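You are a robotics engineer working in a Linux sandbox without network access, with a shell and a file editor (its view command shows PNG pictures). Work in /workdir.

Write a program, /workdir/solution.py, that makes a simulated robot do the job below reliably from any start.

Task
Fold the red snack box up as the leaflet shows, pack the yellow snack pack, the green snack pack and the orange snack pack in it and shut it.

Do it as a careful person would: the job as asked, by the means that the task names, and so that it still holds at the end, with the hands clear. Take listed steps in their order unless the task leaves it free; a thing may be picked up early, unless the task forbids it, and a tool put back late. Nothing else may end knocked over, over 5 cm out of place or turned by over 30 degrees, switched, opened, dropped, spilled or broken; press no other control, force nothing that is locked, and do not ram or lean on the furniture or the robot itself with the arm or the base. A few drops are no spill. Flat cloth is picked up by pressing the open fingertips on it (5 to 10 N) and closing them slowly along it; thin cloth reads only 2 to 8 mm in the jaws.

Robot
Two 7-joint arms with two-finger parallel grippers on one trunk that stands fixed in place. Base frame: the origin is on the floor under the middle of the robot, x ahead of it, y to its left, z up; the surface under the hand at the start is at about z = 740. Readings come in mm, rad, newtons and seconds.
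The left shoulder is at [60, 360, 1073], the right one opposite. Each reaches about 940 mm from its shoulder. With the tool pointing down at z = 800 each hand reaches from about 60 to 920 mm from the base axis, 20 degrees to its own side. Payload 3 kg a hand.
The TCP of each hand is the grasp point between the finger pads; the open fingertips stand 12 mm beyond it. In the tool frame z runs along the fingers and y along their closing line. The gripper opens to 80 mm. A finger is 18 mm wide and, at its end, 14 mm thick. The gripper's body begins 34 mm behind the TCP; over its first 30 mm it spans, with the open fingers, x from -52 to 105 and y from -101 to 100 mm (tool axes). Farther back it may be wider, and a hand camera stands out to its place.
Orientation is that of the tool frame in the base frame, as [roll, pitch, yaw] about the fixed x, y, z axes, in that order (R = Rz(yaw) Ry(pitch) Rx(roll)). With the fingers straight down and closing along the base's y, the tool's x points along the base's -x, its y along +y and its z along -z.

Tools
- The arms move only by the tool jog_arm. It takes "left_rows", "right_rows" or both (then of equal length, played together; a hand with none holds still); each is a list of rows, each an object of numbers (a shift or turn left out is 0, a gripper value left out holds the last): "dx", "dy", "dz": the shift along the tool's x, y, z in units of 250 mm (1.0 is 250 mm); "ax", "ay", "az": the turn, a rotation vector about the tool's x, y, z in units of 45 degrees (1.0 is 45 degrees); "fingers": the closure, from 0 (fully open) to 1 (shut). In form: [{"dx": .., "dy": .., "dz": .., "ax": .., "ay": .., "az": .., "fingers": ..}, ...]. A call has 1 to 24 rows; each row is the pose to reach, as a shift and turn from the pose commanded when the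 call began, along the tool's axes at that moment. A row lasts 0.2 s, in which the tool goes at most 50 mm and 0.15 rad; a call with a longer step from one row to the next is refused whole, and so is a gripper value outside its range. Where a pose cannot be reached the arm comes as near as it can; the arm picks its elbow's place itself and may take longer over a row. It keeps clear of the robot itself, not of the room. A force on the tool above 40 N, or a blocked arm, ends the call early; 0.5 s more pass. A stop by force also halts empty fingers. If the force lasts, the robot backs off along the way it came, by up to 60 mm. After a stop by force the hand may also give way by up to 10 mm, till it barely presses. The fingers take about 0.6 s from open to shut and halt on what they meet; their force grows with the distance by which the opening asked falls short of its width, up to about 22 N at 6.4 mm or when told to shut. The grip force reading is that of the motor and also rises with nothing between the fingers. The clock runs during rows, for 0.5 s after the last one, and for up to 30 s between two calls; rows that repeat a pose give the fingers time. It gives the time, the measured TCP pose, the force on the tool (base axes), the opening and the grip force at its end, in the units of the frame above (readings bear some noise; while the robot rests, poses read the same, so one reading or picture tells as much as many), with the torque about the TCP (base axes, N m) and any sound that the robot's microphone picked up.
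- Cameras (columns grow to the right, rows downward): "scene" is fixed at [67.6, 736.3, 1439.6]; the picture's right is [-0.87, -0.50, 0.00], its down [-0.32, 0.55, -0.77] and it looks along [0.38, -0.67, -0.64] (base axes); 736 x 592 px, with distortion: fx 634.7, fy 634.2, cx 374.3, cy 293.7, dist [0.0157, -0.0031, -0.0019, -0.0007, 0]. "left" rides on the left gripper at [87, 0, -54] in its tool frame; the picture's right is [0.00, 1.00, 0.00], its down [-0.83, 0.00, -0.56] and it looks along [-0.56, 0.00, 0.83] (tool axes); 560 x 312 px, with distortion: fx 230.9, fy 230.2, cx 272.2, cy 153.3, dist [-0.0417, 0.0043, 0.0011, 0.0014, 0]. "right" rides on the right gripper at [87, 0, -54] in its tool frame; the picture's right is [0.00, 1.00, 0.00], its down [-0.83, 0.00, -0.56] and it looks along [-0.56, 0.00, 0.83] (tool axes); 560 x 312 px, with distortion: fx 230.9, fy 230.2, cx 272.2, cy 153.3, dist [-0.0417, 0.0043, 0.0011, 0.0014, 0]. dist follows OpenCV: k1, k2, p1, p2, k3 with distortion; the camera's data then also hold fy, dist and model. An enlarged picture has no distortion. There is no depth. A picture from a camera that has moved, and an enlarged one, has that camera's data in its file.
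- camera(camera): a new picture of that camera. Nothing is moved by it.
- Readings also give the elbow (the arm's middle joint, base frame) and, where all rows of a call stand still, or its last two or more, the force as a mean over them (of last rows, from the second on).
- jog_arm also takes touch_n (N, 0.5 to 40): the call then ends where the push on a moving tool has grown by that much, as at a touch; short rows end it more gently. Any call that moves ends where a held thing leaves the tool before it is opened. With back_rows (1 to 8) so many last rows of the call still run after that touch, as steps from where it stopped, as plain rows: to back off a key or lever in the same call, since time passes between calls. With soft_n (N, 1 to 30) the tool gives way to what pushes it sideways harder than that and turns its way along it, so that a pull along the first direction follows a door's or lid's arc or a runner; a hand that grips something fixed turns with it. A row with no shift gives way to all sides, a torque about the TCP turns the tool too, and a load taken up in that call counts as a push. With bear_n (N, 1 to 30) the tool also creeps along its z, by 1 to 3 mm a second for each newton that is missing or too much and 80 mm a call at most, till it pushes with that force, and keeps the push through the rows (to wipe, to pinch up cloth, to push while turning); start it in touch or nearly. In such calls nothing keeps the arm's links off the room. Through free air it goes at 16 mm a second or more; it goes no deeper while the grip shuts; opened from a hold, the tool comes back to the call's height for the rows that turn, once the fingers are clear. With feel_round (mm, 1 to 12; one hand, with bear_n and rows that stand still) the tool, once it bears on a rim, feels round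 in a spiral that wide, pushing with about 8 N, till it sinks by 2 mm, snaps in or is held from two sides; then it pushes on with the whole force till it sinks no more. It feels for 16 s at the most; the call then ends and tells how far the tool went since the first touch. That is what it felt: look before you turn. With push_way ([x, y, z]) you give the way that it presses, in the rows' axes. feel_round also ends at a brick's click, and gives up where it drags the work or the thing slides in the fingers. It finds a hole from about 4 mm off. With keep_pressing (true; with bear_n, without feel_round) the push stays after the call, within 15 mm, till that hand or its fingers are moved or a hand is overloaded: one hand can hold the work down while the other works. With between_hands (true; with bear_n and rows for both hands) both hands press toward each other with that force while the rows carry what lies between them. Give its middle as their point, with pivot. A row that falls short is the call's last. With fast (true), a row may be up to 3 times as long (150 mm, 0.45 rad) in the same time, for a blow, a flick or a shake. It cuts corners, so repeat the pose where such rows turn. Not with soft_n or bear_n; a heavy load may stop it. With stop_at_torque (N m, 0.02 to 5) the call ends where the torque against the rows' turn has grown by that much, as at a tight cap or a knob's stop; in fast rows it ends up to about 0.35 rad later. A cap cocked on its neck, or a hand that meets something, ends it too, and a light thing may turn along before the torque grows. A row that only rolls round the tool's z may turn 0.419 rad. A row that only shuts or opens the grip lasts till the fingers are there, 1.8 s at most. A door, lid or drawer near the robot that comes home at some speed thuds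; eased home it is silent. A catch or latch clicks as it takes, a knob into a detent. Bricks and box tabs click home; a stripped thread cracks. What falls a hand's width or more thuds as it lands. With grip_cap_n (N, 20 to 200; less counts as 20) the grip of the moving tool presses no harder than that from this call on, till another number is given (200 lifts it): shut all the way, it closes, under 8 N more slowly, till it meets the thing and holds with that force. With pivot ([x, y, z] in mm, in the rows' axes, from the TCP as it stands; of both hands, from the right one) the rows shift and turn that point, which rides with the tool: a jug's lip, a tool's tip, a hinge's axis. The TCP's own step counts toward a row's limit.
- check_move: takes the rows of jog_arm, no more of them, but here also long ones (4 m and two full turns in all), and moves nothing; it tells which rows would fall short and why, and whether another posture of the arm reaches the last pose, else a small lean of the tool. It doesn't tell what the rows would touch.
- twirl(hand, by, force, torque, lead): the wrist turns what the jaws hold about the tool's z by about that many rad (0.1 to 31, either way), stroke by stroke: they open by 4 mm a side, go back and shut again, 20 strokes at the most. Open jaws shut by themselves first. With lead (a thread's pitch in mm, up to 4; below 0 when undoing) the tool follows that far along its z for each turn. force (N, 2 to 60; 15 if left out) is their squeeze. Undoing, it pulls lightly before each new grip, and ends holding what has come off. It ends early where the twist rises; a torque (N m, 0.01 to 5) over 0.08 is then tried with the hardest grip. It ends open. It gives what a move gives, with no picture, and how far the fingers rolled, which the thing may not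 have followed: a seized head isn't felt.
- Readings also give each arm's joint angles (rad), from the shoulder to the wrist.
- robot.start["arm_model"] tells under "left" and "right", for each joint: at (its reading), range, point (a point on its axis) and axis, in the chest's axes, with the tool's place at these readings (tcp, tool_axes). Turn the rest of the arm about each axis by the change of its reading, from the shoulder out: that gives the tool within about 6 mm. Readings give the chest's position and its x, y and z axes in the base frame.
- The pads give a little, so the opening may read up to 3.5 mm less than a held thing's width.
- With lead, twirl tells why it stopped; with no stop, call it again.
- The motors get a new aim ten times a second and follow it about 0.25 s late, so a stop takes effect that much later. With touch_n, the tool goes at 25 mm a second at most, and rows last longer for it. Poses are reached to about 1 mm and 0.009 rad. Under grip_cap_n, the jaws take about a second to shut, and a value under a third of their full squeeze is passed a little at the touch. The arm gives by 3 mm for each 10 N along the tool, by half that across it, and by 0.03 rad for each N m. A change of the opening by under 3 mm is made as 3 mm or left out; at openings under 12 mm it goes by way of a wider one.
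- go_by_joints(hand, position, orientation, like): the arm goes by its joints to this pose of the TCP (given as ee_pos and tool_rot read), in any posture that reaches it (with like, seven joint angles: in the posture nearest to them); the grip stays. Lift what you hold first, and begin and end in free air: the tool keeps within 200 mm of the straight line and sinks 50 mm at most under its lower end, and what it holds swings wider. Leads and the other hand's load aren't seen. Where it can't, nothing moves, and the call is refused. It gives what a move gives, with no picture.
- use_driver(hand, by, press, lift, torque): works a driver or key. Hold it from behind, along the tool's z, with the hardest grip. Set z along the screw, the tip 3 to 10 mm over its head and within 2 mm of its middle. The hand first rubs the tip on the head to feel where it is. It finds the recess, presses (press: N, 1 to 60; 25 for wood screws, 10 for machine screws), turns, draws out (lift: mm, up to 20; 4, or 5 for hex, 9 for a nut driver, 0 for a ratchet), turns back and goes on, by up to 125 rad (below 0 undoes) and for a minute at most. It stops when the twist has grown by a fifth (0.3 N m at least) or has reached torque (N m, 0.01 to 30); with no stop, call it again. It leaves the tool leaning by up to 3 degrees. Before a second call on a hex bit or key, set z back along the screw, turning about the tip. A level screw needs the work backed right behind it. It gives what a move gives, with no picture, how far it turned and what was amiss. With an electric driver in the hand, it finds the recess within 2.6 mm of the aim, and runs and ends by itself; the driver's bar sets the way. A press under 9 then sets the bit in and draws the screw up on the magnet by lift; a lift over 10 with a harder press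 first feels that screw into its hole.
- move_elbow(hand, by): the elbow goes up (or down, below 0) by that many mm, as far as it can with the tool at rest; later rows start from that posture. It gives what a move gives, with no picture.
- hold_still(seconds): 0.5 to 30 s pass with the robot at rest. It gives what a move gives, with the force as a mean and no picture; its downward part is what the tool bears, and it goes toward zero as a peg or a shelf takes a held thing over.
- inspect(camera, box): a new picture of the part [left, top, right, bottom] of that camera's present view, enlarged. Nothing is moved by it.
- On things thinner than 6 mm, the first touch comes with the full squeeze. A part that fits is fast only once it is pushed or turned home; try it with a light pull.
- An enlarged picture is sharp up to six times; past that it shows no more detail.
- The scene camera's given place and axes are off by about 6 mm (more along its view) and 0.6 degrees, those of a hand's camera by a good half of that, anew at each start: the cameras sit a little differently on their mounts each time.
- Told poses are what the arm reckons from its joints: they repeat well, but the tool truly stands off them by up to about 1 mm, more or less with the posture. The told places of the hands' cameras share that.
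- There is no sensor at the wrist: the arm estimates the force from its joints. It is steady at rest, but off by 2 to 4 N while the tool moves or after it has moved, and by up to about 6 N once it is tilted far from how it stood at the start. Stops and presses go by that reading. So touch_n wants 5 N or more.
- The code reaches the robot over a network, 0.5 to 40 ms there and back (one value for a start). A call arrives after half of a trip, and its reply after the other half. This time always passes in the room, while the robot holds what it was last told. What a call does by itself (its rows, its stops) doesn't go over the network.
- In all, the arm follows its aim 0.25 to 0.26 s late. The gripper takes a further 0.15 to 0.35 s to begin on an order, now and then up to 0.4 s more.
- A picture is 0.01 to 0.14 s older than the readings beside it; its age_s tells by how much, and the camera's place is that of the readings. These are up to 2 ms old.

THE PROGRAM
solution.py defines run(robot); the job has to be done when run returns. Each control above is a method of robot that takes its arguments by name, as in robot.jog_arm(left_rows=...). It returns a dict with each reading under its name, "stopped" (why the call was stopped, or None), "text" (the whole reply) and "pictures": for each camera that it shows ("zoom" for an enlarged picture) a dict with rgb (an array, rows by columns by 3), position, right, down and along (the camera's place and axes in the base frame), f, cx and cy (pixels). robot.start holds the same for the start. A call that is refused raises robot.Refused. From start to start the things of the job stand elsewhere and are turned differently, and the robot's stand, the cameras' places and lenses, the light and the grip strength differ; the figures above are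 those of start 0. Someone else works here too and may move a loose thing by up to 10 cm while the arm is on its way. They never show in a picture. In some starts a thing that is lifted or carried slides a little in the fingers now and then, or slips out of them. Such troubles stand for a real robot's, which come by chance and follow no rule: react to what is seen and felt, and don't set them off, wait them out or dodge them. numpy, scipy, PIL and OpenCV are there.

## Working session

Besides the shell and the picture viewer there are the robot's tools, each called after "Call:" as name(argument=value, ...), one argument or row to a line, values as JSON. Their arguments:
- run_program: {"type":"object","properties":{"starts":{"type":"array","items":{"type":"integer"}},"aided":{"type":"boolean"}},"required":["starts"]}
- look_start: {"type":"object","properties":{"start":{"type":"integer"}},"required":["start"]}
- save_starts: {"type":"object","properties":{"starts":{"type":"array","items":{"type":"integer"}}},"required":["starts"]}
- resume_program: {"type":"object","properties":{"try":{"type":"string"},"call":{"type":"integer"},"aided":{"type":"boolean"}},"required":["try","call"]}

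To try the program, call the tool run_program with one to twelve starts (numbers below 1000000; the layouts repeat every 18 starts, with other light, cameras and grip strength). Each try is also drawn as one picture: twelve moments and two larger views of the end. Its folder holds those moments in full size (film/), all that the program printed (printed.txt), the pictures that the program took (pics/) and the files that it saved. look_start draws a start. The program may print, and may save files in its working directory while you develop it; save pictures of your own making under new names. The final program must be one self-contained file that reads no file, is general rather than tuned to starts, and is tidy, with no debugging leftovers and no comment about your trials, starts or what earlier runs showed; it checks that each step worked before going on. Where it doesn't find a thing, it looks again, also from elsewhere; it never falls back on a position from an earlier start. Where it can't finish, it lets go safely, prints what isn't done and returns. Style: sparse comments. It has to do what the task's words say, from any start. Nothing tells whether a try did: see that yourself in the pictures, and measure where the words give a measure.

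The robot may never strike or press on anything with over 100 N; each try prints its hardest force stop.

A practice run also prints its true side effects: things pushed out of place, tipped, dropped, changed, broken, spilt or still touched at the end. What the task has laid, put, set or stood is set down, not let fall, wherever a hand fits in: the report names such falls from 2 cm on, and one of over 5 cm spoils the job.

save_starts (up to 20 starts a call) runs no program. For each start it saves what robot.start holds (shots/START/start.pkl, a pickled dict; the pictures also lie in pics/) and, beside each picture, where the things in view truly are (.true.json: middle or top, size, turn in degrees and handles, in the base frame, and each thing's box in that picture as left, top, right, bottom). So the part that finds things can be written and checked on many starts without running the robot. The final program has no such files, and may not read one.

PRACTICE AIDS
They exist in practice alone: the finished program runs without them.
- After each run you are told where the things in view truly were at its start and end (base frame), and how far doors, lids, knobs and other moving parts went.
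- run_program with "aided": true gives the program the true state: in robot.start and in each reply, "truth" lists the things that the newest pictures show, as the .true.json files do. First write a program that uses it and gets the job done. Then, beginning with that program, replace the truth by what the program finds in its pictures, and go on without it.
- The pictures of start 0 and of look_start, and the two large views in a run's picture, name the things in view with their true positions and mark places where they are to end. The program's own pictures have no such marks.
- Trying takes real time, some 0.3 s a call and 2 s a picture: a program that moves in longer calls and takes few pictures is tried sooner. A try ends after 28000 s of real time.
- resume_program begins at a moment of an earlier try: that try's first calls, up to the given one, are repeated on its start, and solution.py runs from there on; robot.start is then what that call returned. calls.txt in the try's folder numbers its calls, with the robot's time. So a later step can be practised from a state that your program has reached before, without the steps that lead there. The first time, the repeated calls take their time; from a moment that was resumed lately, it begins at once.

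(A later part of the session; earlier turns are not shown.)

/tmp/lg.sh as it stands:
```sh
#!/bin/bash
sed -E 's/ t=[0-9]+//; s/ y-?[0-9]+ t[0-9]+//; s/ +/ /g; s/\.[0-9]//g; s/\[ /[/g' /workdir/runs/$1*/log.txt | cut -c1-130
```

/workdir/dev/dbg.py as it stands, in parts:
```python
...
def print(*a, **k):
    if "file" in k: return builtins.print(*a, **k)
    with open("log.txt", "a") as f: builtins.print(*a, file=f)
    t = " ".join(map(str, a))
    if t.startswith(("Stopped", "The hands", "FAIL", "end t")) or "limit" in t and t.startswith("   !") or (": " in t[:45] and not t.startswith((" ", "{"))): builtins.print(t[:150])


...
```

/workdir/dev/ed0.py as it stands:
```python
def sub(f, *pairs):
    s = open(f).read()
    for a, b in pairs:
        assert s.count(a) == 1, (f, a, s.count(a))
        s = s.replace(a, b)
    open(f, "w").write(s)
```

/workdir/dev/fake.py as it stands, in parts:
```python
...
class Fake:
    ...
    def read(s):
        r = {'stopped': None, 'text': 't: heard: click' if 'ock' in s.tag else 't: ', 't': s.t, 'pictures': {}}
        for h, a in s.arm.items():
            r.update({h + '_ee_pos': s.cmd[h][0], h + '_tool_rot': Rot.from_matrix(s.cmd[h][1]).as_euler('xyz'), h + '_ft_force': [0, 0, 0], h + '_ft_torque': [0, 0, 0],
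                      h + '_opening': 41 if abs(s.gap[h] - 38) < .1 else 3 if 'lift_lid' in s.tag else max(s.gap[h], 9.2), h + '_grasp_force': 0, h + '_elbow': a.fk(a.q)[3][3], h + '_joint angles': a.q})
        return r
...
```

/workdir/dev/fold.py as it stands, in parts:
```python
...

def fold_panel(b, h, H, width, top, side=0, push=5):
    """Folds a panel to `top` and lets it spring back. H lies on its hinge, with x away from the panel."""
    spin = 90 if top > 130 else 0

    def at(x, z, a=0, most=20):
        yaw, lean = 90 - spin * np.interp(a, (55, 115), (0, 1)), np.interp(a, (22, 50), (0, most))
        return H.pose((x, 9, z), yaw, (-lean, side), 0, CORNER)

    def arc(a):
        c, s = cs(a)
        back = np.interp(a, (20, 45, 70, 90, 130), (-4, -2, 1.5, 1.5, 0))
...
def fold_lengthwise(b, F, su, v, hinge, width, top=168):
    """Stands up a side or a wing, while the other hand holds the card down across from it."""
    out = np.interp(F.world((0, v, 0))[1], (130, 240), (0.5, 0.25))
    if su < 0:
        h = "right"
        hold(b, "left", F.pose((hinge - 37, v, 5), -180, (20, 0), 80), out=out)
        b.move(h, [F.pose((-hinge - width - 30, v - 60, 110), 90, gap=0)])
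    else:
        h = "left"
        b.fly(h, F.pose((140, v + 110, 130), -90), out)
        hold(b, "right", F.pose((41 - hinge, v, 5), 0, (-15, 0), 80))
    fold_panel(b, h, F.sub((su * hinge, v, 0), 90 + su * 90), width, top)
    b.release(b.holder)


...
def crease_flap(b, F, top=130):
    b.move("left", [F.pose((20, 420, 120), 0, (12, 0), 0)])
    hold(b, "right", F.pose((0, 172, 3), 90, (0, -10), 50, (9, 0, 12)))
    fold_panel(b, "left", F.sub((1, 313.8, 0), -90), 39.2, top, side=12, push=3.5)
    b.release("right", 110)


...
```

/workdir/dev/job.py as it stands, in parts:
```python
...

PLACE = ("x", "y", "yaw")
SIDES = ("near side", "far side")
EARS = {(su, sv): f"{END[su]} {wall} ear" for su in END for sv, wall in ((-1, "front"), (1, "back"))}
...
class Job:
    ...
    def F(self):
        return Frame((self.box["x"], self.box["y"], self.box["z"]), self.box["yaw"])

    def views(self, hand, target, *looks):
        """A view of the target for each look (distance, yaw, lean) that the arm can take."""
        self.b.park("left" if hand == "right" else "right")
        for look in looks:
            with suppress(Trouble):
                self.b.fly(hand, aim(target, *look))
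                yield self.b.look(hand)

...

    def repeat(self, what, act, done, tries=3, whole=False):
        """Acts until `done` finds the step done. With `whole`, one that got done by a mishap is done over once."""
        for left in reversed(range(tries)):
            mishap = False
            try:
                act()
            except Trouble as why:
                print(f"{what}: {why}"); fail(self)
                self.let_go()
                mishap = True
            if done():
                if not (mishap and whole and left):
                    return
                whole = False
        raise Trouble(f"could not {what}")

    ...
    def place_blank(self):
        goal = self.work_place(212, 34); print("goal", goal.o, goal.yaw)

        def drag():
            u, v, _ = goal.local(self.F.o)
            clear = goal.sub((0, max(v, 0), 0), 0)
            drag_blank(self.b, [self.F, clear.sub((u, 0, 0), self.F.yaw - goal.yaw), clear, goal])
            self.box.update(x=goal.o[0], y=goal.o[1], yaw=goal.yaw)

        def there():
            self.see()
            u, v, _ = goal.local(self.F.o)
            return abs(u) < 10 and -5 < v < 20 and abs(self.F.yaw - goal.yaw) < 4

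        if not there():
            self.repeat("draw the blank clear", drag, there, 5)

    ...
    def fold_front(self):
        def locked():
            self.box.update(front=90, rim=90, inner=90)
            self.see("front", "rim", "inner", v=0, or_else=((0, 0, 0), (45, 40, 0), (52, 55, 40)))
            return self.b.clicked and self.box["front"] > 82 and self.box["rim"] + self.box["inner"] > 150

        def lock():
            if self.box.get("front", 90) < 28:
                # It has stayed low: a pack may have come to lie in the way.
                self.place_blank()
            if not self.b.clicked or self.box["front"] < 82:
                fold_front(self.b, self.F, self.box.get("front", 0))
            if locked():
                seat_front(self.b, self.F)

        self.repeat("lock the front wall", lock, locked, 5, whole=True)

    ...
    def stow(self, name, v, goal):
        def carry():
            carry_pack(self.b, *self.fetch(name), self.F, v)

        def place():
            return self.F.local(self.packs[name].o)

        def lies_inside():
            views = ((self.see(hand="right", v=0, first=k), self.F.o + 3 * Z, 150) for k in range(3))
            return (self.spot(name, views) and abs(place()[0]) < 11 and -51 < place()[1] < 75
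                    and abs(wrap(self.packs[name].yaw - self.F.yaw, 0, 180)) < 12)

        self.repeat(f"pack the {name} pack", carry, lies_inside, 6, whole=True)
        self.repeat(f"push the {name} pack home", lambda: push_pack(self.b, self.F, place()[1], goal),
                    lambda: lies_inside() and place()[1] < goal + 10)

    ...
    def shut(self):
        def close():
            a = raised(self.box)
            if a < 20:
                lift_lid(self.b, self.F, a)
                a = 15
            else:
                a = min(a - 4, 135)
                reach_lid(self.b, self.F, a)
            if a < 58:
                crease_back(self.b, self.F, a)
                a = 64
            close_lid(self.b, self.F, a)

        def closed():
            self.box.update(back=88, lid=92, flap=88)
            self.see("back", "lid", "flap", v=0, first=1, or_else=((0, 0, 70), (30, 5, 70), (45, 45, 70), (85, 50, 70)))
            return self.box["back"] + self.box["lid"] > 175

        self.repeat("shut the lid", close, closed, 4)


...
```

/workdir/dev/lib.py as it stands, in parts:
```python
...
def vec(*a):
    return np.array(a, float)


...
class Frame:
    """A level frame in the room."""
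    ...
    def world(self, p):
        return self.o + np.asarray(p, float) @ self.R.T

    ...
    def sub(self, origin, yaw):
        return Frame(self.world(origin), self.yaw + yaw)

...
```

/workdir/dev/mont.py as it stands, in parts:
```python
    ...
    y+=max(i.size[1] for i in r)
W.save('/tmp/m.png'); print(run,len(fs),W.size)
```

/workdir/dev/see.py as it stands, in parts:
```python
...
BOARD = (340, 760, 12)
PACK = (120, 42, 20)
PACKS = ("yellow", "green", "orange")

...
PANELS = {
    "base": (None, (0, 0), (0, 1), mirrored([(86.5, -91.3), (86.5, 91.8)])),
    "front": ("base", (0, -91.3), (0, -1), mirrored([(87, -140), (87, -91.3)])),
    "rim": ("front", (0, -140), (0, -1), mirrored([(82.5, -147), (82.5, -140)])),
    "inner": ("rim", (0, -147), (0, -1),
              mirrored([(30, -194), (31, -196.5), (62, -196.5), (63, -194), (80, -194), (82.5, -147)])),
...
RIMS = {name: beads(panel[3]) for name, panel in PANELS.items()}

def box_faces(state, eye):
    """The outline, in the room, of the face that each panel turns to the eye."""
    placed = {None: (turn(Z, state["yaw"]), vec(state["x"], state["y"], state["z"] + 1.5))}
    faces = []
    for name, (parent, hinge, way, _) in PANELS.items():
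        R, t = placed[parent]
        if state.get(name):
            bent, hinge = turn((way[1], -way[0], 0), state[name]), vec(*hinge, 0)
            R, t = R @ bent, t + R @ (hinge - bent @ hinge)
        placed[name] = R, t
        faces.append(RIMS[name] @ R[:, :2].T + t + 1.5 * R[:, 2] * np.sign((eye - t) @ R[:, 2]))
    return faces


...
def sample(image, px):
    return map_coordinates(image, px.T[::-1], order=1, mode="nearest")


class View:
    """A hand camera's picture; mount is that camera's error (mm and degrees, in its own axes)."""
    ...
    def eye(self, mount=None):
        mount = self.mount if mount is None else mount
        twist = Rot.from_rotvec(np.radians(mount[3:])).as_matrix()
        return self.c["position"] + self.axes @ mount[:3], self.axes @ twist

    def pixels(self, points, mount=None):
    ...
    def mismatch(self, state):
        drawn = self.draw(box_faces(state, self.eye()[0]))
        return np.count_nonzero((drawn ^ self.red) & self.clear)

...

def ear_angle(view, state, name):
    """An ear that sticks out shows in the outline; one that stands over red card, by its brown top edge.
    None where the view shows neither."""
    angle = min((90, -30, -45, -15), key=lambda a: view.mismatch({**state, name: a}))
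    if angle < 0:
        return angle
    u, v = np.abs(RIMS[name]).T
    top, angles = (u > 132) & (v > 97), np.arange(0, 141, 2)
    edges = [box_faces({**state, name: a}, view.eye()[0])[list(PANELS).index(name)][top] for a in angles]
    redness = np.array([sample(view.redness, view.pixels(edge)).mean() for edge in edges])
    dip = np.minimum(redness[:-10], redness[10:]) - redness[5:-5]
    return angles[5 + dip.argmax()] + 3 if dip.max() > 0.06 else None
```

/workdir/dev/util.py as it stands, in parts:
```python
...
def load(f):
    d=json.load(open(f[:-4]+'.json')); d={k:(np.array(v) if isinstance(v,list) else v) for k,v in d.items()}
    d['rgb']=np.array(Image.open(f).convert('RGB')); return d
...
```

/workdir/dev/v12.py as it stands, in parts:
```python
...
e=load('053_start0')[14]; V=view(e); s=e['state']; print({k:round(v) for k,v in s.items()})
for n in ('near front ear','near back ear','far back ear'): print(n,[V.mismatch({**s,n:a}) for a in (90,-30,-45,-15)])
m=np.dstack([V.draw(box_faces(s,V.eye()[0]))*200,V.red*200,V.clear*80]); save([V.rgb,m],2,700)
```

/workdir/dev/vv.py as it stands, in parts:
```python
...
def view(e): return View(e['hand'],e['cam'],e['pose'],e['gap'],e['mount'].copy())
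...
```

Call:
run_program(
  starts=[4,6,9,13],
  aided=true,
)

```text
start 4: the program ran to its end; ended at 979 s after 470 calls; force stops 0; side effects: none; picture: runs/099_start4/film.png
truly, at the start (base frame, mm): red snack box middle [495.0, 63.0, 753.0], turned 0.0 degrees; yellow snack pack middle [547.0, -252.0, 762.0], turned 86.0 degrees; red snack box inside top [495.0, 65.0, 755.0], turned 0.0 degrees; green snack pack middle [651.0, -264.0, 762.0], turned 78.0 degrees; orange snack pack middle [365.0, -304.0, 762.0], turned 155.0 degrees; red snack box left side middle [384.0, 63.0, 753.0], turned to 0.0 degrees (shut 90.0, open 0.0); order box board middle [495.0, 70.0, 746.0], turned -90.0 degrees; red snack box left back ear middle [384.0, 179.0, 753.0], turned to 0.0 degrees (shut 90.0, open 0.0); red snack box left front ear middle [384.0, -54.0, 753.0], turned to -0.0 degrees (shut 90.0, open 0.0); red snack box inner wall middle [495.0, -108.0, 753.0], turned to 0.0 degrees (shut 90.0, open 0.0); red snack box back wall middle [495.0, 180.0, 753.0], turned to -0.0 degrees (shut 90.0, open 0.0); red snack box front wall middle [495.0, -53.0, 753.0], turned to -0.0 degrees (shut 90.0, open 0.0); red snack box wall top middle [495.0, -81.0, 753.0], turned to -0.0 degrees (shut 90.0, open 0.0); red snack box right side middle [606.0, 64.0, 753.0], turned to 0.0 degrees (shut 90.0, open 0.0); red snack box left lid wing middle [394.0, 294.0, 753.0], turned to 0.0 degrees (shut 90.0, open 0.0); red snack box right back ear middle [606.0, 179.0, 753.0], turned to 0.0 degrees (shut 90.0, open 0.0)
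truly, at the end (base frame, mm): red snack box middle [425.0, -79.0, 753.0], turned 0.0 degrees; red snack box inside top [425.0, -77.0, 755.0], turned 0.0 degrees; red snack box wall top middle [425.0, -168.0, 803.0], turned to 85.3 degrees (shut 90.0, open 0.0); red snack box front wall middle [425.0, -171.0, 778.0], turned to 89.4 degrees (shut 90.0, open 0.0); red snack box inner wall middle [425.0, -164.0, 779.0], turned to 93.8 degrees (shut 90.0, open 0.0); red snack box lid flap middle [425.0, -160.0, 776.0], turned to 85.8 degrees (shut 90.0, open 0.0); red snack box lid middle [425.0, -73.0, 799.0], turned to 94.0 degrees (shut 90.0, open 0.0); red snack box right side middle [512.0, -80.0, 778.0], turned to 90.2 degrees (shut 90.0, open 0.0); red snack box right lid wing middle [506.0, -76.0, 780.0], turned to 95.0 degrees (shut 90.0, open 0.0); red snack box left side middle [339.0, -79.0, 778.0], turned to 91.4 degrees (shut 90.0, open 0.0); red snack box left lid wing middle [344.0, -75.0, 780.0], turned to 91.4 degrees (shut 90.0, open 0.0); red snack box back wall middle [426.0, 13.0, 778.0], turned to 88.2 degrees (shut 90.0, open 0.0)
truly, parts that move: red snack box left side turns from 90 (shut) to 0 (open) degrees: 0 at the start, 0 to 158.8 on the way, 91.4 at the end; red snack box left back ear turns from 90 (shut) to 0 (open) degrees: 0 at the start, -71.7 to 153 on the way, 89.5 at the end; red snack box left front ear turns from 90 (shut) to 0 (open) degrees: -0 at the start, -71.1 to 154.2 on the way, 89.6 at the end; red snack box inner wall turns from 90 (shut) to 0 (open) degrees: 0 at the start, 0 to 108.3 on the way, 93.8 at the end; red snack box back wall turns from 90 (shut) to 0 (open) degrees: -0 at the start, -0.9 to 90.5 on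 the way, 88.2 at the end; red snack box front wall turns from 90 (shut) to 0 (open) degrees: -0 at the start, -0 to 90.5 on the way, 89.4 at the end; red snack box wall top turns from 90 (shut) to 0 (open) degrees: -0 at the start, -0.1 to 98.5 on the way, 85.3 at the end; red snack box right side turns from 90 (shut) to 0 (open) degrees: 0 at the start, 0 to 154.7 on the way, 90.2 at the end
stand the far side up: FZ land:528 touch:192 row 1/16
turn the ears in: FZ hold:535 bear:195 row 2/5
push the yellow pack home: FZ stow:1246 push_pack:821 row 5/7
crease the flap: FZ crease_flap:730 fold_panel:591 row 10/13
end t=979 box 425,-79,753 y0 t0 nS=91 fS=90 nFE=90 fFE=90 FW=89 WT=85 IW=94 LID=94 nW=91 fW=95 FL=86 bw~89

start 6: the program ran to its end; ended at 281 s after 139 calls; force stops 1, the hardest at 40 N; side effects: none; picture: runs/099_start6/film.png
truly, at the start (base frame, mm): red snack box middle [538.0, 97.0, 753.0], turned 0.0 degrees; yellow snack pack middle [701.0, -179.0, 762.0], turned -23.0 degrees; red snack box inside top [538.0, 99.0, 755.0], turned 0.0 degrees; green snack pack middle [539.0, -196.0, 762.0], turned -92.0 degrees; orange snack pack middle [438.0, -204.0, 762.0], turned 179.0 degrees; red snack box back wall middle [538.0, 213.0, 753.0], turned to -0.0 degrees (shut 90.0, open 0.0); red snack box right back ear middle [649.0, 213.0, 753.0], turned to 0.0 degrees (shut 90.0, open 0.0); red snack box lid middle [537.0, 324.0, 753.0], turned to 0.0 degrees (shut 90.0, open 0.0); red snack box right lid wing middle [638.0, 328.0, 753.0], turned to 0.0 degrees (shut 90.0, open 0.0); red snack box right side middle [649.0, 97.0, 753.0], turned to 0.0 degrees (shut 90.0, open 0.0); order box board middle [538.0, 104.0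, 746.0], turned -90.0 degrees; red snack box left back ear middle [427.0, 212.0, 753.0], turned to 0.0 degrees (shut 90.0, open 0.0); red snack box left lid wing middle [436.0, 327.0, 753.0], turned to 0.0 degrees (shut 90.0, open 0.0); order box leaflet middle [839.0, 162.0, 873.0], turned -91.0 degrees; red snack box lid flap middle [537.0, 431.0, 753.0], turned to 0.0 degrees (shut 90.0, open 0.0); red snack box left side middle [427.0, 97.0, 753.0], turned to 0.0 degrees (shut 90.0, open 0.0)
truly, at the end (base frame, mm): red snack box middle [472.0, 89.0, 753.0], turned -1.0 degrees; yellow snack pack middle [701.0, -179.0, 762.0], turned -23.0 degrees; red snack box inside top [472.0, 90.0, 755.0], turned -1.0 degrees; green snack pack middle [539.0, -196.0, 762.0], turned -92.0 degrees; orange snack pack middle [438.0, -204.0, 762.0], turned 179.0 degrees; red snack box lid flap middle [479.0, 422.0, 753.0], turned to 0.0 degrees (shut 90.0, open 0.0); red snack box left lid wing middle [376.0, 321.0, 754.0], turned to 0.4 degrees (shut 90.0, open 0.0); red snack box lid middle [477.0, 316.0, 753.0], turned to 0.0 degrees (shut 90.0, open 0.0); red snack box right lid wing middle [578.0, 317.0, 754.0], turned to 0.2 degrees (shut 90.0, open 0.0); red snack box inner wall middle [469.0, -83.0, 754.0], turned to -0.0 degrees (shut 90.0, open 0.0); red snack box left back ear middle [372.0, 201.0, 778.0], turned to -37.8 degrees (shut 90.0, open 0.0); red snack box wall top middle [469.0, -56.0, 754.0], turned to -0.0 degrees (shut 90.0, open 0.0); red snack box back wall middle [475.0, 205.0, 753.0], turned to -0.0 degrees (shut 90.0, open 0.0); red snack box left front ear middle [366.0, -21.0, 778.0], turned to -37.2 degrees (shut 90.0, open 0.0); red snack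 box front wall middle [470.0, -28.0, 754.0], turned to 0.1 degrees (shut 90.0, open 0.0); red snack box right back ear middle [585.0, 202.0, 759.0], turned to 0.0 degrees (shut 90.0, open 0.0)
truly, parts that move: red snack box back wall turns from 90 (shut) to 0 (open) degrees: -0 at the start, -0 to 0.1 on the way, -0 at the end; red snack box right back ear turns from 90 (shut) to 0 (open) degrees: 0 at the start, 0 to 0.1 on the way, 0 at the end; red snack box lid turns from 90 (shut) to 0 (open) degrees: 0 at the start, 0 to 0 on the way, 0 at the end; red snack box right lid wing turns from 90 (shut) to 0 (open) degrees: 0 at the start, 0 to 0.2 on the way, 0.2 at the end; red snack box right side turns from 90 (shut) to 0 (open) degrees: 0 at the start, 0 to 12.3 on the way, 12.3 at the end; red snack box left back ear turns from 90 (shut) to 0 (open) degrees: 0 at the start, -70.9 to 0.1 on the way, -37.8 at the end; red snack box left lid wing turns from 90 (shut) to 0 (open) degrees: 0 at the start, 0 to 0.4 on the way, 0.4 at the end; red snack box lid flap turns from 90 (shut) to 0 (open) degrees: 0 at the start, 0 to 0 on the way, 0 at the end
stand the near side up: FZ fold_lengthwise:605 fold_panel:583 row 3/7
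stand the far side up: FZ hold:535 bear:195 row 5/5
   ! t=207.3 stopped in row 9 (right hand): the force on the tool passed its limit at 40 N  L[-0.6  0.9  0.7] R[0.8 0.1 0.8]
stand the far side up: FZ fold_panel:577 touch:192 row 5/10
Stopped: could not stand the far side up. Not done: fold the sides, fold the ears, lock the front wall, fold the back wall, pack the snacks, fold the 
end t=281 box 472,89,753 y-1 t0 nFE=-37 nBE=-38 fBE=0 FW=0 WT=-0 IW=-0 BW=-0 LID=0 nW=0 fW=0 FL=0

start 9: the program ran to its end; ended at 1191 s after 588 calls; force stops 0; side effects: none; picture: runs/099_start9/film.png
truly, at the start (base frame, mm): red snack box middle [445.0, 163.0, 753.0], turned 0.0 degrees; yellow snack pack middle [611.0, -149.0, 762.0], turned 39.0 degrees; red snack box inside top [445.0, 165.0, 755.0], turned 0.0 degrees; green snack pack middle [496.0, -148.0, 762.0], turned 81.0 degrees; orange snack pack middle [318.0, -174.0, 762.0], turned -69.0 degrees; order box leaflet middle [748.0, 200.0, 873.0], turned -82.0 degrees; red snack box right side middle [556.0, 164.0, 753.0], turned to 0.0 degrees (shut 90.0, open 0.0); red snack box right back ear middle [556.0, 279.0, 753.0], turned to 0.0 degrees (shut 90.0, open 0.0); red snack box inner wall middle [445.0, -8.0, 753.0], turned to 0.0 degrees (shut 90.0, open 0.0); red snack box right front ear middle [556.0, 46.0, 753.0], turned to -0.0 degrees (shut 90.0, open 0.0); order box board middle [445.0, 170.0, 746.0], turned -90.0 degrees; red snack box wall top middle [445.0, 19.0, 753.0], turned to -0.0 degrees (shut 90.0, open 0.0); red snack box back wall middle [445.0, 280.0, 753.0], turned to -0.0 degrees (shut 90.0, open 0.0); red snack box right lid wing middle [546.0, 394.0,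 753.0], turned to 0.0 degrees (shut 90.0, open 0.0); red snack box front wall middle [445.0, 47.0, 753.0], turned to -0.0 degrees (shut 90.0, open 0.0); red snack box lid middle [445.0, 391.0, 753.0], turned to 0.0 degrees (shut 90.0, open 0.0)
truly, at the end (base frame, mm): red snack box middle [455.0, -79.0, 753.0], turned -1.0 degrees; red snack box inside top [455.0, -77.0, 755.0], turned -1.0 degrees; red snack box wall top middle [454.0, -167.0, 803.0], turned to 85.8 degrees (shut 90.0, open 0.0); red snack box front wall middle [454.0, -170.0, 778.0], turned to 89.4 degrees (shut 90.0, open 0.0); red snack box inner wall middle [454.0, -163.0, 779.0], turned to 93.3 degrees (shut 90.0, open 0.0); red snack box lid flap middle [454.0, -159.0, 776.0], turned to 85.3 degrees (shut 90.0, open 0.0); red snack box lid middle [455.0, -72.0, 799.0], turned to 94.4 degrees (shut 90.0, open 0.0); red snack box left side middle [369.0, -77.0, 778.0], turned to 91.4 degrees (shut 90.0, open 0.0); red snack box left lid wing middle [374.0, -73.0, 780.0], turned to 90.4 degrees (shut 90.0, open 0.0); red snack box right side middle [541.0, -80.0, 778.0], turned to 91.0 degrees (shut 90.0, open 0.0); red snack box right lid wing middle [536.0, -76.0, 780.0], turned to 95.0 degrees (shut 90.0, open 0.0); order box board middle [445.0, 170.0, 746.0], turned -90.0 degrees; red snack box left back ear middle [398.0, 11.0, 777.0], turned to 89.5 degrees (shut 90.0, open 0.0); red snack box back wall middle [457.0, 14.0, 778.0], turned to 87.7 degrees (shut 90.0, open 0.0)
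truly, parts that move: red snack box right side turns from 90 (shut) to 0 (open) degrees: 0 at the start, 0 to 155 on the way, 91 at the end; red snack box right back ear turns from 90 (shut) to 0 (open) degrees: 0 at the start, -59.6 to 172 on the way, 91.7 at the end; red snack box inner wall turns from 90 (shut) to 0 (open) degrees: 0 at the start, -0.7 to 100.2 on the way, 93.3 at the end; red snack box right front ear turns from 90 (shut) to 0 (open) degrees: -0 at the start, -52.3 to 154.5 on the way, 89.6 at the end; red snack box wall top turns from 90 (shut) to 0 (open) degrees: -0 at the start, -0.1 to 98.6 on the way, 85.8 at the end; red snack box back wall turns from 90 (shut) to 0 (open) degrees: -0 at the start, -0.5 to 90.5 on the way, 87.7 at the end; red snack box right lid wing turns from 90 (shut) to 0 (open) degrees: 0 at the start, 0 to 163.6 on the way, 95 at the end; red snack box front wall turns from 90 (shut) to 0 (open) degrees: -0 at the start, -1.5 to 90.5 on the way, 89.4 at the end
stand the near side up: FZ fold_lengthwise:605 fold_panel:583 row 3/7
stand the far side up: FZ fold_lengthwise:605 fold_panel:589 row 6/13
turn the ears in: FZ fold_ears:646 fold_ear:624 row 5/10
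turn the ears in: FZ fold_ears:646 fold_ear:624 row 3/10
lock the front wall: FZ roll_front:666 touch:192 row 3/12
lock the front wall: FZ lock:1205 seat_front:721 row 5/5
lay the lid open: FZ pinch_front:737 grip:183 row 2/3
push the green pack home: FZ stow:1246 push_pack:824 row 1/2
push the orange pack home: no room behind the pack
draw the tray into reach: FZ draw_tray:748 pinch_front:736 row 2/3
draw the tray into reach: FZ pinch_front:737 grip:183 row 2/3
end t=1191 box 455,-79,753 y-1 t0 nS=91 fS=91 nFE=90 fFE=90 FW=89 WT=86 IW=93 LID=94 nW=90 fW=95 FL=85 bw~88

start 13: the program ran to its end; ended at 710 s after 345 calls; force stops 3, the hardest at 55 N; side effects: none; picture: runs/099_start13/film.png
truly, at the start (base frame, mm): red snack box middle [494.0, 160.0, 753.0], turned 0.0 degrees; yellow snack pack middle [626.0, -181.0, 762.0], turned 88.0 degrees; red snack box inside top [494.0, 162.0, 755.0], turned 0.0 degrees; green snack pack middle [449.0, -105.0, 762.0], turned 129.0 degrees; orange snack pack middle [335.0, -67.0, 762.0], turned -98.0 degrees; red snack box right back ear middle [605.0, 275.0, 753.0], turned to 0.0 degrees (shut 90.0, open 0.0); order box leaflet middle [772.0, 112.0, 873.0], turned -91.0 degrees; red snack box right side middle [605.0, 160.0, 753.0], turned to 0.0 degrees (shut 90.0, open 0.0); red snack box back wall middle [494.0, 276.0, 753.0], turned to -0.0 degrees (shut 90.0, open 0.0); red snack box right lid wing middle [595.0, 390.0, 753.0], turned to 0.0 degrees (shut 90.0, open 0.0); order box board middle [494.0, 167.0, 746.0], turned -90.0 degrees; red snack box lid middle [494.0, 387.0, 753.0], turned to 0.0 degrees (shut 90.0, open 0.0); red snack box right front ear middle [605.0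, 42.0, 753.0], turned to -0.0 degrees (shut 90.0, open 0.0); red snack box left back ear middle [383.0, 276.0, 753.0], turned to 0.0 degrees (shut 90.0, open 0.0); red snack box front wall middle [494.0, 44.0, 753.0], turned to -0.0 degrees (shut 90.0, open 0.0); red snack box left side middle [383.0, 160.0, 753.0], turned to 0.0 degrees (shut 90.0, open 0.0)
truly, at the end (base frame, mm): red snack box middle [436.0, 212.0, 753.0], turned 0.0 degrees; yellow snack pack middle [626.0, -181.0, 762.0], turned 88.0 degrees; red snack box inside top [436.0, 214.0, 755.0], turned 0.0 degrees; green snack pack middle [450.0, -105.0, 762.0], turned 128.0 degrees; orange snack pack middle [336.0, -67.0, 762.0], turned -98.0 degrees; red snack box lid flap middle [436.0, 546.0, 754.0], turned to 0.1 degrees (shut 90.0, open 0.0); red snack box lid middle [436.0, 439.0, 753.0], turned to 0.0 degrees (shut 90.0, open 0.0); red snack box left lid wing middle [335.0, 442.0, 754.0], turned to 0.1 degrees (shut 90.0, open 0.0); red snack box right lid wing middle [537.0, 442.0, 754.0], turned to 0.2 degrees (shut 90.0, open 0.0); red snack box left back ear middle [371.0, 300.0, 783.0], turned to 89.3 degrees (shut 90.0, open 0.0); red snack box back wall middle [436.0, 328.0, 753.0], turned to -0.0 degrees (shut 90.0, open 0.0); red snack box right back ear middle [495.0, 301.0, 778.0], turned to 88.7 degrees (shut 90.0, open 0.0); red snack box left side middle [344.0, 212.0, 778.0], turned to 78.1 degrees (shut 90.0, open 0.0); red snack box right side middle [523.0, 212.0, 778.0], turned to 89.1 degrees (shut 90.0, open 0.0); order box board middle [494.0, 167.0, 746.0], turned -90.0 degrees
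truly, parts that move: red snack box right back ear turns from 90 (shut) to 0 (open) degrees: 0 at the start, -60.1 to 153.3 on the way, 88.7 at the end; red snack box right side turns from 90 (shut) to 0 (open) degrees: 0 at the start, 0 to 155.1 on the way, 89.1 at the end; red snack box back wall turns from 90 (shut) to 0 (open) degrees: -0 at the start, -0.2 to 4.6 on the way, -0 at the end; red snack box right lid wing turns from 90 (shut) to 0 (open) degrees: 0 at the start, 0 to 0.2 on the way, 0.2 at the end; red snack box lid turns from 90 (shut) to 0 (open) degrees: 0 at the start, 0 to 0.2 on the way, 0 at the end; red snack box right front ear turns from 90 (shut) to 0 (open) degrees: -0 at the start, -52.9 to 154.3 on the way, 90.9 at the end; red snack box left back ear turns from 90 (shut) to 0 (open) degrees: 0 at the start, -71.3 to 154.3 on the way, 89.3 at the end; red snack box front wall turns from 90 (shut) to 0 (open) degrees: -0 at the start, -0 to 92.5 on the way, 52.2 at the end
stand the near side up: FZ fold_lengthwise:605 fold_panel:576 row 4/4
turn the ears in: FZ fold_ears:646 fold_ear:622 row 11/27
lock the front wall: FZ fold_front:712 roll_front:679 row 1/2
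lock the front wall: FZ fold_front:712 roll_front:677 row 1/4
   ! t=572.2 stopped in row 3 (right hand): the force on the tool passed its limit at 48 N  L[-1.   2.3  4.6] R[ 0.1 -0.4  4.1]
lock the front wall: stopped in row 3 (right hand): the force on the tool passed its limit at 48 N (the readings are from after the stop); the command
   ! t=627.7 stopped in row 3 (right hand): the force on the tool passed its limit at 46 N  L[-9.7  6.5 22.5] R[ 3.1 -2.5  2.8]
lock the front wall: stopped in row 3 (right hand): the force on the tool passed its limit at 46 N (the readings are from after the stop); the command
   ! t=682.5 stopped in row 3 (right hand): the force on the tool passed its limit at 55 N  L[-1.5  0.4  8.2] R[ 0.2 -6.9  5.9]
lock the front wall: stopped in row 3 (right hand): the force on the tool passed its limit at 55 N (the readings are from after the stop); the command
Stopped: could not lock the front wall. Not done: lock the front wall, fold the back wall, pack the snacks, fold the wings and the flap, shut the lid.
end t=710 box 436,212,753 y0 t0 nS=78 fS=89 nBE=89 fBE=89 BW=-0 LID=0 nW=0 fW=0 FL=0
```

```bash
cd /workdir/runs; /tmp/lg.sh 099_start6 | sed -E 's/ gap [^ ]+//' | awk '/bear:195/{f=1} f' | head -22; echo ======; /tmp/lg.sh 099_start13 | sed -E 's/ gap [^ ]+//; s/ box [0-9]+,/ /' | awk '/=== fold the ears/{f=1} f' | grep -vE "^(held|PACKS|goal| HANDS)" | head -75 | cut -c1-110
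```

```text
stand the far side up: FZ hold:535 bear:195 row 5/5
fail call 83 box 480,86,753 
SEE#14 l share 04 at 479 85 -0 err 0 -0 0 fS=47(1) fFE=-7(0) fBE=15(0)
in z0=0 [-47 8 1] F[11 -0 -1] box 479,86,753 fS=3
 ! stopped in row 9 (right hand): the force on the tool passed its limit at 40 N L[-0 0 0] R[0 0 0]
up [-24 9 36] F[-0 -0 -0] box 472,88,753 fS=12
out box 472,88,753 
53 [-24 9 32] F[1 -0 -1] box 472,88,753 
top [39. 9 10. ] F[0 -0 -0] box 472,89,753 
held [38 9 10] F[0 -0 -0] box 472,89,753 
rest box 473,89,753 
SEE#15 l share 00 at 472 88 -1 err 0 -0 -0 fS=15(12) fFE=-2(-0) fBE=-1(0)
stand the far side up: FZ fold_panel:577 touch:192 row 5/10
fail call 124 box 473,89,753 
SEE#16 l share 09 at 471 88 -1 err -0 -0 -0 fS=35(12) fFE=-8(-0) fBE=-9(0)
Stopped: could not stand the far side up. Not done: fold the sides, fold the ears, lock the front wall, fold the back wall, pack t
end box 472,89,753 nFE=-37 nBE=-38 fBE=0 FW=0 WT=-0 IW=-0 BW=-0 LID=0 nW=0 fW=0 FL=0
======
=== fold the ears call 113
lid held at 290 204,753 
turn the ears in: FZ fold_ears:646 fold_ear:622 row 11/27
fail call 121 204,753 nFE=51 bw~-0
SEE#17 l share 04 at 430 203 -0 err -0 -0 0 nS=92(92) fS=90(90)
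EARS nFE=115(17) nBE=-30(-38) fFE=-30(-28) fBE=-30(-32)
SEE#18 l share 06 at 430 203 -0 err -0 -0 0 nS=92(92) fS=90(90)
SEE#19 l share 09 at 430 204 -0 err -0 0 0 nS=92(92) fS=90(90)
EARS nFE=115(17) nBE=-30(-38) fFE=-30(-28) fBE=-30(-32)
SEE#20 l share 08 at 429 203 -0 err -1 -0 0 nS=93(92) fS=90(90)
EARS nFE=115(17) nBE=-30(-38) fFE=-30(-28) fBE=-30(-32)
lid held at 290 204,753 nFE=17
ear top [68 -40 25] F[-0 -1 2] 205,753 fS=81 fFE=153 bw~-0
ear rest 205,753 fS=84 fFE=88 bw~-0
ear top [-70 42 25] F[2 -0 1] 205,754 nS=76 nBE=154
ear rest 205,753 nS=79 nBE=90
nudge [-99 -19 37] F[0 -0 0] 205,754 nS=92 bw~-0
nudged 205,753 
SEE#21 l share 05 at 430 204 -0 err 0 -0 0 nS=92(92) fS=84(84)
EARS nFE=115(16) nBE=89(90) fFE=89(88) fBE=-30(-32)
ear top [70 43 26] F[-0 5 3] 205,753 fS=79 fBE=153
ear rest 205,754 fS=83 fBE=89
nudge [100 49 38] F[3 0 0] 205,754 fS=92
nudged 205,753 
SEE#22 l share 06 at 431 205 -0 err 0 -0 0 nS=93(92) fS=91(91)
EARS nFE=115(16) nBE=89(90) fFE=89(88) fBE=89(89)
=== lock the front wall call 191
in z0=-0 [-11 -207 0. ] F[-1 -11. 3] 205,753 
52 [-11 -156 61] F[-0 -1 1. ] 206,753 WT=3
out [-11 -218 7] F[-1. -0 0. ] 206,753 
under [-11 -178 37] F[-0 -1 -0] 206,753 
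55 [-12. -150 60] F[-0 -0 0] 206,753 
90 [-10 -128 60] F[-0 -1 -0] 205,753 
roll [-11 -117 56] F[0. -1 0] 205,753 
roll [-11 -106 51] F[-1 -2 -0] 205,753 
lock the front wall: FZ fold_front:712 roll_front:679 row 1/2
fail call 208 205,753 
SEE#23 l share 01 at 431 205 -0 err 0 0 0 FW=4(0) WT=-14(3) IW=12(0)
SEE#25 l share 01 at 431 205 -0 err 0 0 0 
in z0=-0 [-12 -207 0] F[-0 -12 3] 205,753 
52 [-12 -158 62. ] F[-1 -5 0] 206,758 nFE=21 FW=10 WT=17 IW=59 BW=3
out [-12 -218 7] F[0 -1 0] 206,753 nFE=16 FW=0 WT=10 IW=27 BW=-0
under [-12 -178 37] F[-1 -2 -0] 206,754 FW=5 WT=16 IW=40
55 [-11 -154 61] F[-1 -13 1] 206,761 nFE=18 FW=8 WT=7 IW=73 BW=5
lock the front wall: FZ fold_front:712 roll_front:677 row 1/4
fail call 237 207,756 nFE=61 FW=40 WT=19 IW=60 BW=2
SEE#26 l share 01 at 432 206 -1 err 0 0 0 FW=21(19) WT=93(10) IW=-72(34)
SEE#28 l share 02 at 432 205 -1 err 0 -0 0 
out [-12 -218 9. ] F[0. -0 0] 206,753 nFE=32 FW=14 WT=10 IW=32 BW=-0
under [-12 -179 39] F[-0 -0 -0] 206,753 
55 [-12 -151 62] F[0 -2 -1] 206,755 nFE=44 FW=30 WT=14 IW=43
90 [-12 -130 61] F[-2. -3 -1] 206,756 nFE=78 FW=63 WT=18 IW=49
roll [-12. -119. 58] F[-1 -3. 0] 206,754 nFE=87 FW=72
roll [-11 -107 53] F[-0 -1 1] 206,753 nFE=95 FW=80 IW=51
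roll [-12 -95 52] F[-0 -0 8] 206,753 nFE=106 FW=86 IW=54
roll [-11 -86 51] F[-0 -2. 14] 206,753 nS=64 nFE=117 fFE=106 FW=91 WT=20
roll [-11 -81 50] F[-5 -11 20] 206,753 nS=67 nFE=123 fFE=151 WT=28 IW=50
down30 [-11 -79 49] F[-7 -17 23] 206,753 nS=70 nFE=128 fFE=154 WT=38 IW=43
down26 [-11 -76 45] F[-5 -14 26] 206,753 nS=84 nFE=143 WT=55 IW=36
 ! stopped in row 3 (right hand): the force on the tool passed its limit at 48 N L[-1. 2 4] R[0 -0 4]
lock the front wall: stopped in row 3 (right hand): the force on the tool passed its limit at 48 N (the readin
fail call 271 208,753 nFE=111 fFE=91 WT=44 IW=50
SEE#29 l share 05 at 433 208 -0 err -0 0 0 FW=39(51) WT=154(26) IW=90(34)
out [-13 -212 30] F[-0 -1 -1] 208,753 fS=90 nFE=78 FW=51 WT=26 IW=34
under [-12 -178 39] F[-1 -0 -0] 208,753 
55 [-13. -151 62] F[-0 -0 0] 208,753 
90 [-13 -129 62] F[0 -2 -0] 208,753 nFE=81 FW=62 WT=29 IW=37
roll [-13. -117 58] F[-0 -1 0] 208,753 nFE=83 FW=68 WT=31 IW=40
roll [-13 -106 53] F[-1 -1 1. ] 208,753 nFE=85 FW=74 WT=34 IW=43
roll [-13. -94 51. ] F[-3. -0 5] 208,753 nS=76 nFE=91 FW=80 IW=50
roll [-12 -84 49] F[-2 1 8. ] 208,753 nS=77 nFE=100 FW=86 WT=32 IW=54
roll [-13. -77 44] F[-0 -1 5] 208,753 nS=82 nFE=107 fFE=94 FW=91 WT=38
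down30 [-12 -76 44] F[-3 -6. 11] 208,753 fFE=115
down26 [-12 -75 43] F[-3 -8 19] 208,753 nS=85 nFE=109 fFE=129 WT=43 IW=56
 ! stopped in row 3 (right hand): the force on the tool passed its limit at 46 N L[-9 6 22] R[3 -2 2]
```

```bash
cd /workdir/dev; cat > v16.py <<'E'
import pickle,sys,glob
for f in ('lib.py','see.py'): exec(open(f).read())
np.set_printoptions(precision=2,suppress=True,linewidth=200)
L=pickle.load(open('../runs/099_start13/views.pkl','rb'))
ims=[]
for i in (17,19,20,21,22):
    e=L[i]; v=View(e['hand'],e['cam'],e['pose'],e['gap'],e['mount']); st=e['state']; name='near front ear'
    print(i,[ (a,v.mismatch({**st,name:a})-v.mismatch({**st,name:90})) for a in (-45,-30,-15,0,15,30,45)])
    u,w=np.abs(RIMS[name]).T; top,angles=(u>132)&(w>97),np.arange(-10,141,2)
    edges=[box_faces({**st,name:a},v.eye()[0])[list(PANELS).index(name)][top] for a in angles]
    r=np.array([sample(v.redness,v.pixels(x)).mean() for x in edges]); print(' '.join('%d:%.2f'%x for x in zip(angles[::2],r[::2])))
    c=v.pixels(edges[30]).mean(0).astype(int); im=np.pad(v.rgb,((200,200),(200,200),(0,0)))[c[1]+50:c[1]+350,c[0]+50:c[0]+350]; ims.append(im)
cv2.imwrite('/tmp/m.png',np.hstack(ims[:3])[:,:,::-1])
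E
python3 v16.py | head -6
```

```text
17 [(-45, np.int64(1292)), (-30, np.int64(389)), (-15, np.int64(1304)), (0, np.int64(1354)), (15, np.int64(-455)), (30, np.int64(-253)), (45, np.int64(-153))]
-10:-0.06 -6:-0.05 -2:-0.05 2:-0.04 6:-0.02 10:0.03 14:0.15 18:0.39 22:0.50 26:0.52 30:0.52 34:0.52 38:0.52 42:0.52 46:0.52 50:0.51 54:0.51 58:0.51 62:0.51 66:0.51 70:0.51 74:0.52 78:0.52 82:0.52 86:0.51 90:0.51 94:0.51 98:0.50 102:0.49 106:0.45 110:0.38 114:0.39 118:0.45 122:0.49 126:0.50 130:0.50 134:0.50 138:0.50
19 [(-45, np.int64(1338)), (-30, np.int64(391)), (-15, np.int64(1314)), (0, np.int64(1381)), (15, np.int64(-462)), (30, np.int64(-268)), (45, np.int64(-159))]
-10:-0.06 -6:-0.05 -2:-0.05 2:-0.04 6:-0.02 10:0.03 14:0.15 18:0.39 22:0.50 26:0.52 30:0.52 34:0.52 38:0.52 42:0.52 46:0.51 50:0.51 54:0.51 58:0.51 62:0.51 66:0.51 70:0.51 74:0.51 78:0.51 82:0.51 86:0.51 90:0.51 94:0.50 98:0.50 102:0.49 106:0.46 110:0.38 114:0.39 118:0.45 122:0.49 126:0.50 130:0.50 134:0.50 138:0.50
20 [(-45, np.int64(1132)), (-30, np.int64(599)), (-15, np.int64(125)), (0, np.int64(203)), (15, np.int64(-18)), (30, np.int64(-18)), (45, np.int64(-16))]
-10:-0.04 -6:-0.02 -2:0.03 2:0.16 6:0.25 10:0.23 14:0.23 18:0.38 22:0.47 26:0.50 30:0.50 34:0.50 38:0.50 42:0.50 46:0.50 50:0.50 54:0.51 58:0.51 62:0.51 66:0.51 70:0.51 74:0.51 78:0.51 82:0.51 86:0.50 90:0.50 94:0.49 98:0.47 102:0.41 106:0.34 110:0.35 114:0.41 118:0.46 122:0.49 126:0.50 130:0.50 134:0.50 138:0.51[ WARN:0@1.364] global loadsave.cpp:1063 imwrite_ Unsupported depth image for selected encoder is fallbacked to CV_8U.
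```

View /tmp/m.png

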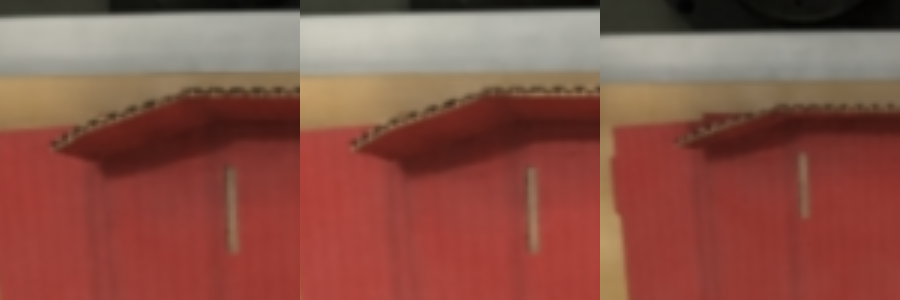

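```bash
cd /workdir/dev && cp see.py /tmp/see_old.py && python3 - <<'E'
from ed0 import sub
sub('see.py',
 ('''    dip = np.minimum(redness[:-10], redness[10:]) - redness[5:-5]
''','''    # The slot in the base is a brown line, too.
    slot = Frame((state["x"], state["y"], state["z"]), state["yaw"]).world([(*np.sign(RIMS[name][0]) * SLOT, 1.5)])
    at_slot = angles[np.argmin([np.linalg.norm(view.pixels(edge) - view.pixels(slot), axis=1).min() for edge in edges])]
    dip = np.minimum(redness[:-10], redness[10:]) - redness[5:-5]
    dip[("front" in name) & (np.abs(angles[5:-5] - at_slot) < 9)] = 0
'''),
 ('PACK = (120, 42, 20)\n','SLOT = (52, 84)\nPACK = (120, 42, 20)\n'))
E
cat > v17.py <<'E'
import pickle,sys,glob,collections
exec(open('lib.py').read()); exec(open('/tmp/see_old.py').read()); old=ear_angle
exec(open('see.py').read().replace('    dip[("front"','    AS.append(at_slot)\n    dip[("front"'))
N={'near front ear':'left front ear','far front ear':'right front ear'}
def one(d):
    global AS
    out=[]
    for i,e in enumerate(pickle.load(open(d,'rb'))):
        if e['stage']!='fold the ears' or 'state' not in e: continue
        v=View(e['hand'],e['cam'],e['pose'],e['gap'],e['mount']); st=e['state']
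        for n,t in N.items():
            AS=[]; a=ear_angle(v,st,n); o=old(v,st,n)
            out.append('%s%s(s%s)'%(a, '' if a==o and a and abs(a-e['truth'][t]['now'])<9 else '[old %s true %.0f]'%(o,e['truth'][t]['now']),AS and AS[0]))
    return d[8:-10]+' '+' '.join(out)
from multiprocessing import Pool
with Pool(2) as p: print(*p.map(one,sorted(glob.glob('../runs/0[789][369]_*/views.pkl')+glob.glob('../runs/064_*/views.pkl'))),sep='\n')
E
python3 v17.py | awk 'NF>1'
```

```text
064_start1 89(s112) 89(s106) 89(s112) 89(s108)
064_start10 89(s110) 89(s106) 89(s110) 89(s108)
064_start11 89(s112) 89(s106) 89(s112) 89(s108)
064_start12 89(s112) 89(s106) 89(s112) 89(s108)
064_start8 91(s112) 91(s106) 89(s112) 91(s108)
064_start9 89(s112) 89(s106) 89(s112) 89(s108)
073_start109 89(s110) 89(s106) 89(s110) 89(s108)
073_start111 89(s112) 89(s108) 89(s112) 89(s108)
076_start1 89(s112) 89(s106) 87(s112) 87(s108)
076_start115 89(s112) 89(s106) 87(s112) 89(s108)
076_start117 89(s112) 89(s106) 89(s112) 89(s108)
076_start2 89(s110) 89(s104) 89(s110) 89(s106)
076_start3 89(s112) 91(s108) 89(s112) 89(s108)
076_start5 91(s112) 91(s108) 89(s112) 91(s108)
083_start0 89(s110) 89(s106) 89(s110) 89(s108)
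083_start15 89(s110) 89(s106) 87(s110) 87(s106)
083_start2 89(s110) 89(s104) 89(s110) 89(s106)
083_start3 89(s112) 89(s108) 87(s112) 89(s108)
083_start5 89(s112) 89(s106) 89(s112) 89(s108)
083_start7 91(s110) 91(s106) 89(s110) 89(s108)
099_start13 None[old 115 true 17](s110) -30(s[]) None[old 127 true 17](s118) -30(s[]) None[old 115 true 17](s110) -30(s[]) None[old 111 true 17](s110) -30(s[]) None[old 115 true 16](s110) 89(s106) None[old 115 true 16](s110) 89(s108)
099_start4 89(s112) 91(s106) 89(s112) 91(s106) 89(s112) 89(s108)
099_start9 89(s110) 89(s106) 89(s112) 91(s106) 89(s112) None[old None true 90](s104) 89(s118) None[old None true 90](s112) 87(s110) None[old None true 90](s102) 89(s112) 89(s108)
```

```bash
cd /workdir/dev && python3 - <<'E'
from ed0 import sub
sub('job.py', ("tries=3, whole", "tries=6, whole"), ("drag, there, 5)", "drag, there)"), ("lock, locked, 5, whole", "lock, locked, whole"), ("lies_inside, 6, whole", "lies_inside, whole"), ("close, closed, 4)", "close, closed)"),
  ("def repeat(self, what, act, done, tries=6, whole=False):", "def repeat(self, what, act, done, whole=False):"), ("reversed(range(tries))", "reversed(range(TRIES))"), ('PLACE = ("x", "y", "yaw")\n', 'TRIES = 6\nPLACE = ("x", "y", "yaw")\n'))
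sub('fold.py', ("width, top, side=0, push=5):", "width, push, top, side=0):"), ("39.2, top, side=12, push=3.5)", "39.2, 3.5, top, side=12)"),
  ("90 + su * 90), width, top)", "90 + su * 90), width, 5 if su < 0 else 4.2, top)"),
  ('''"""Folds a panel to `top` and lets it spring back. H lies on its hinge, with x away from the panel."""''',
   '''"""Folds a panel to `top` and lets it spring back. H lies on its hinge, with x away from the panel.
    The finger presses into the edge by `push`; more would slide the card under the other hand."""'''))
s=open('see.py').read(); a=s.index('def ear_angle')
s=s[:a]+'''def ear_angle(view, state, name):
    """An ear that sticks out shows in the outline; one that stands over red card, by its brown top edge.
    None where the view shows neither."""
    angle = min((90, -30, -45, -15), key=lambda a: view.mismatch({**state, name: a}))
    if angle < 0:
        return angle
    u, v = np.abs(RIMS[name]).T
    top, angles, face = (u > 132) & (v > 97), np.arange(0, 141, 2), list(PANELS).index(name)
    edges = np.array([view.pixels(box_faces({**state, name: a}, view.eye()[0])[face][top]) for a in angles])
    redness = np.array([sample(view.redness, edge).mean() for edge in edges])
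    dip = np.minimum(redness[:-10], redness[10:]) - redness[5:-5]
    if "front" in name:
        # The slot in the base is a brown line, too.
        slot = frame_of(state).world([np.sign(vec(*RIMS[name][0], 1)) * SLOT])
        behind = angles[np.linalg.norm(edges - view.pixels(slot), axis=2).min(1).argmin()]
        dip[np.abs(angles[5:-5] - behind) < 9] = 0
    return angles[5 + dip.argmax()] + 3 if dip.max() > 0.06 else None
'''
s=s.replace("SLOT = (52, 84)","SLOT = (52, 84, 1.5)").replace('''def box_faces(state, eye):''','''def frame_of(state):
    return Frame((state["x"], state["y"], state["z"]), state["yaw"])


def box_faces(state, eye):''')
open('see.py','w').write(s)
sub('job.py', ('return Frame((self.box["x"], self.box["y"], self.box["z"]), self.box["yaw"])','return frame_of(self.box)'))
E
sed -i "s/.replace('    dip\[(\"front\"'.*/)/" v17.py; python3 v17.py | grep -E "^(099|083_start0)" | sed 's/(s\[\])//g'; python3 fin.py old/final6.py; cp lib.py see.py fold.py pack.py lid.py job.py old/c14/; sed -i 's/^SEED, GAP, P_FAULT = .*/SEED, GAP, P_FAULT = 2, 70, 0.05/' fz.py; ./b.sh; cat fz.py >> ../solution.py
```

```text
083_start0 89 89 89 89
099_start13 None[old 115 true 17] -30 None[old 127 true 17] -30 None[old 115 true 17] -30 None[old 111 true 17] -30 None[old 115 true 16] 89 None[old 115 true 16] 89
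099_start4 89 91 89 91 89 89
099_start6 
099_start9 89 89 89 91 89 None[old None true 90] 89 None[old None true 90] 87 None[old None true 90] 89 89
unused: []
undefined: []
1340 lines; 0 over 120; 0 over 130; semicolons: []
```

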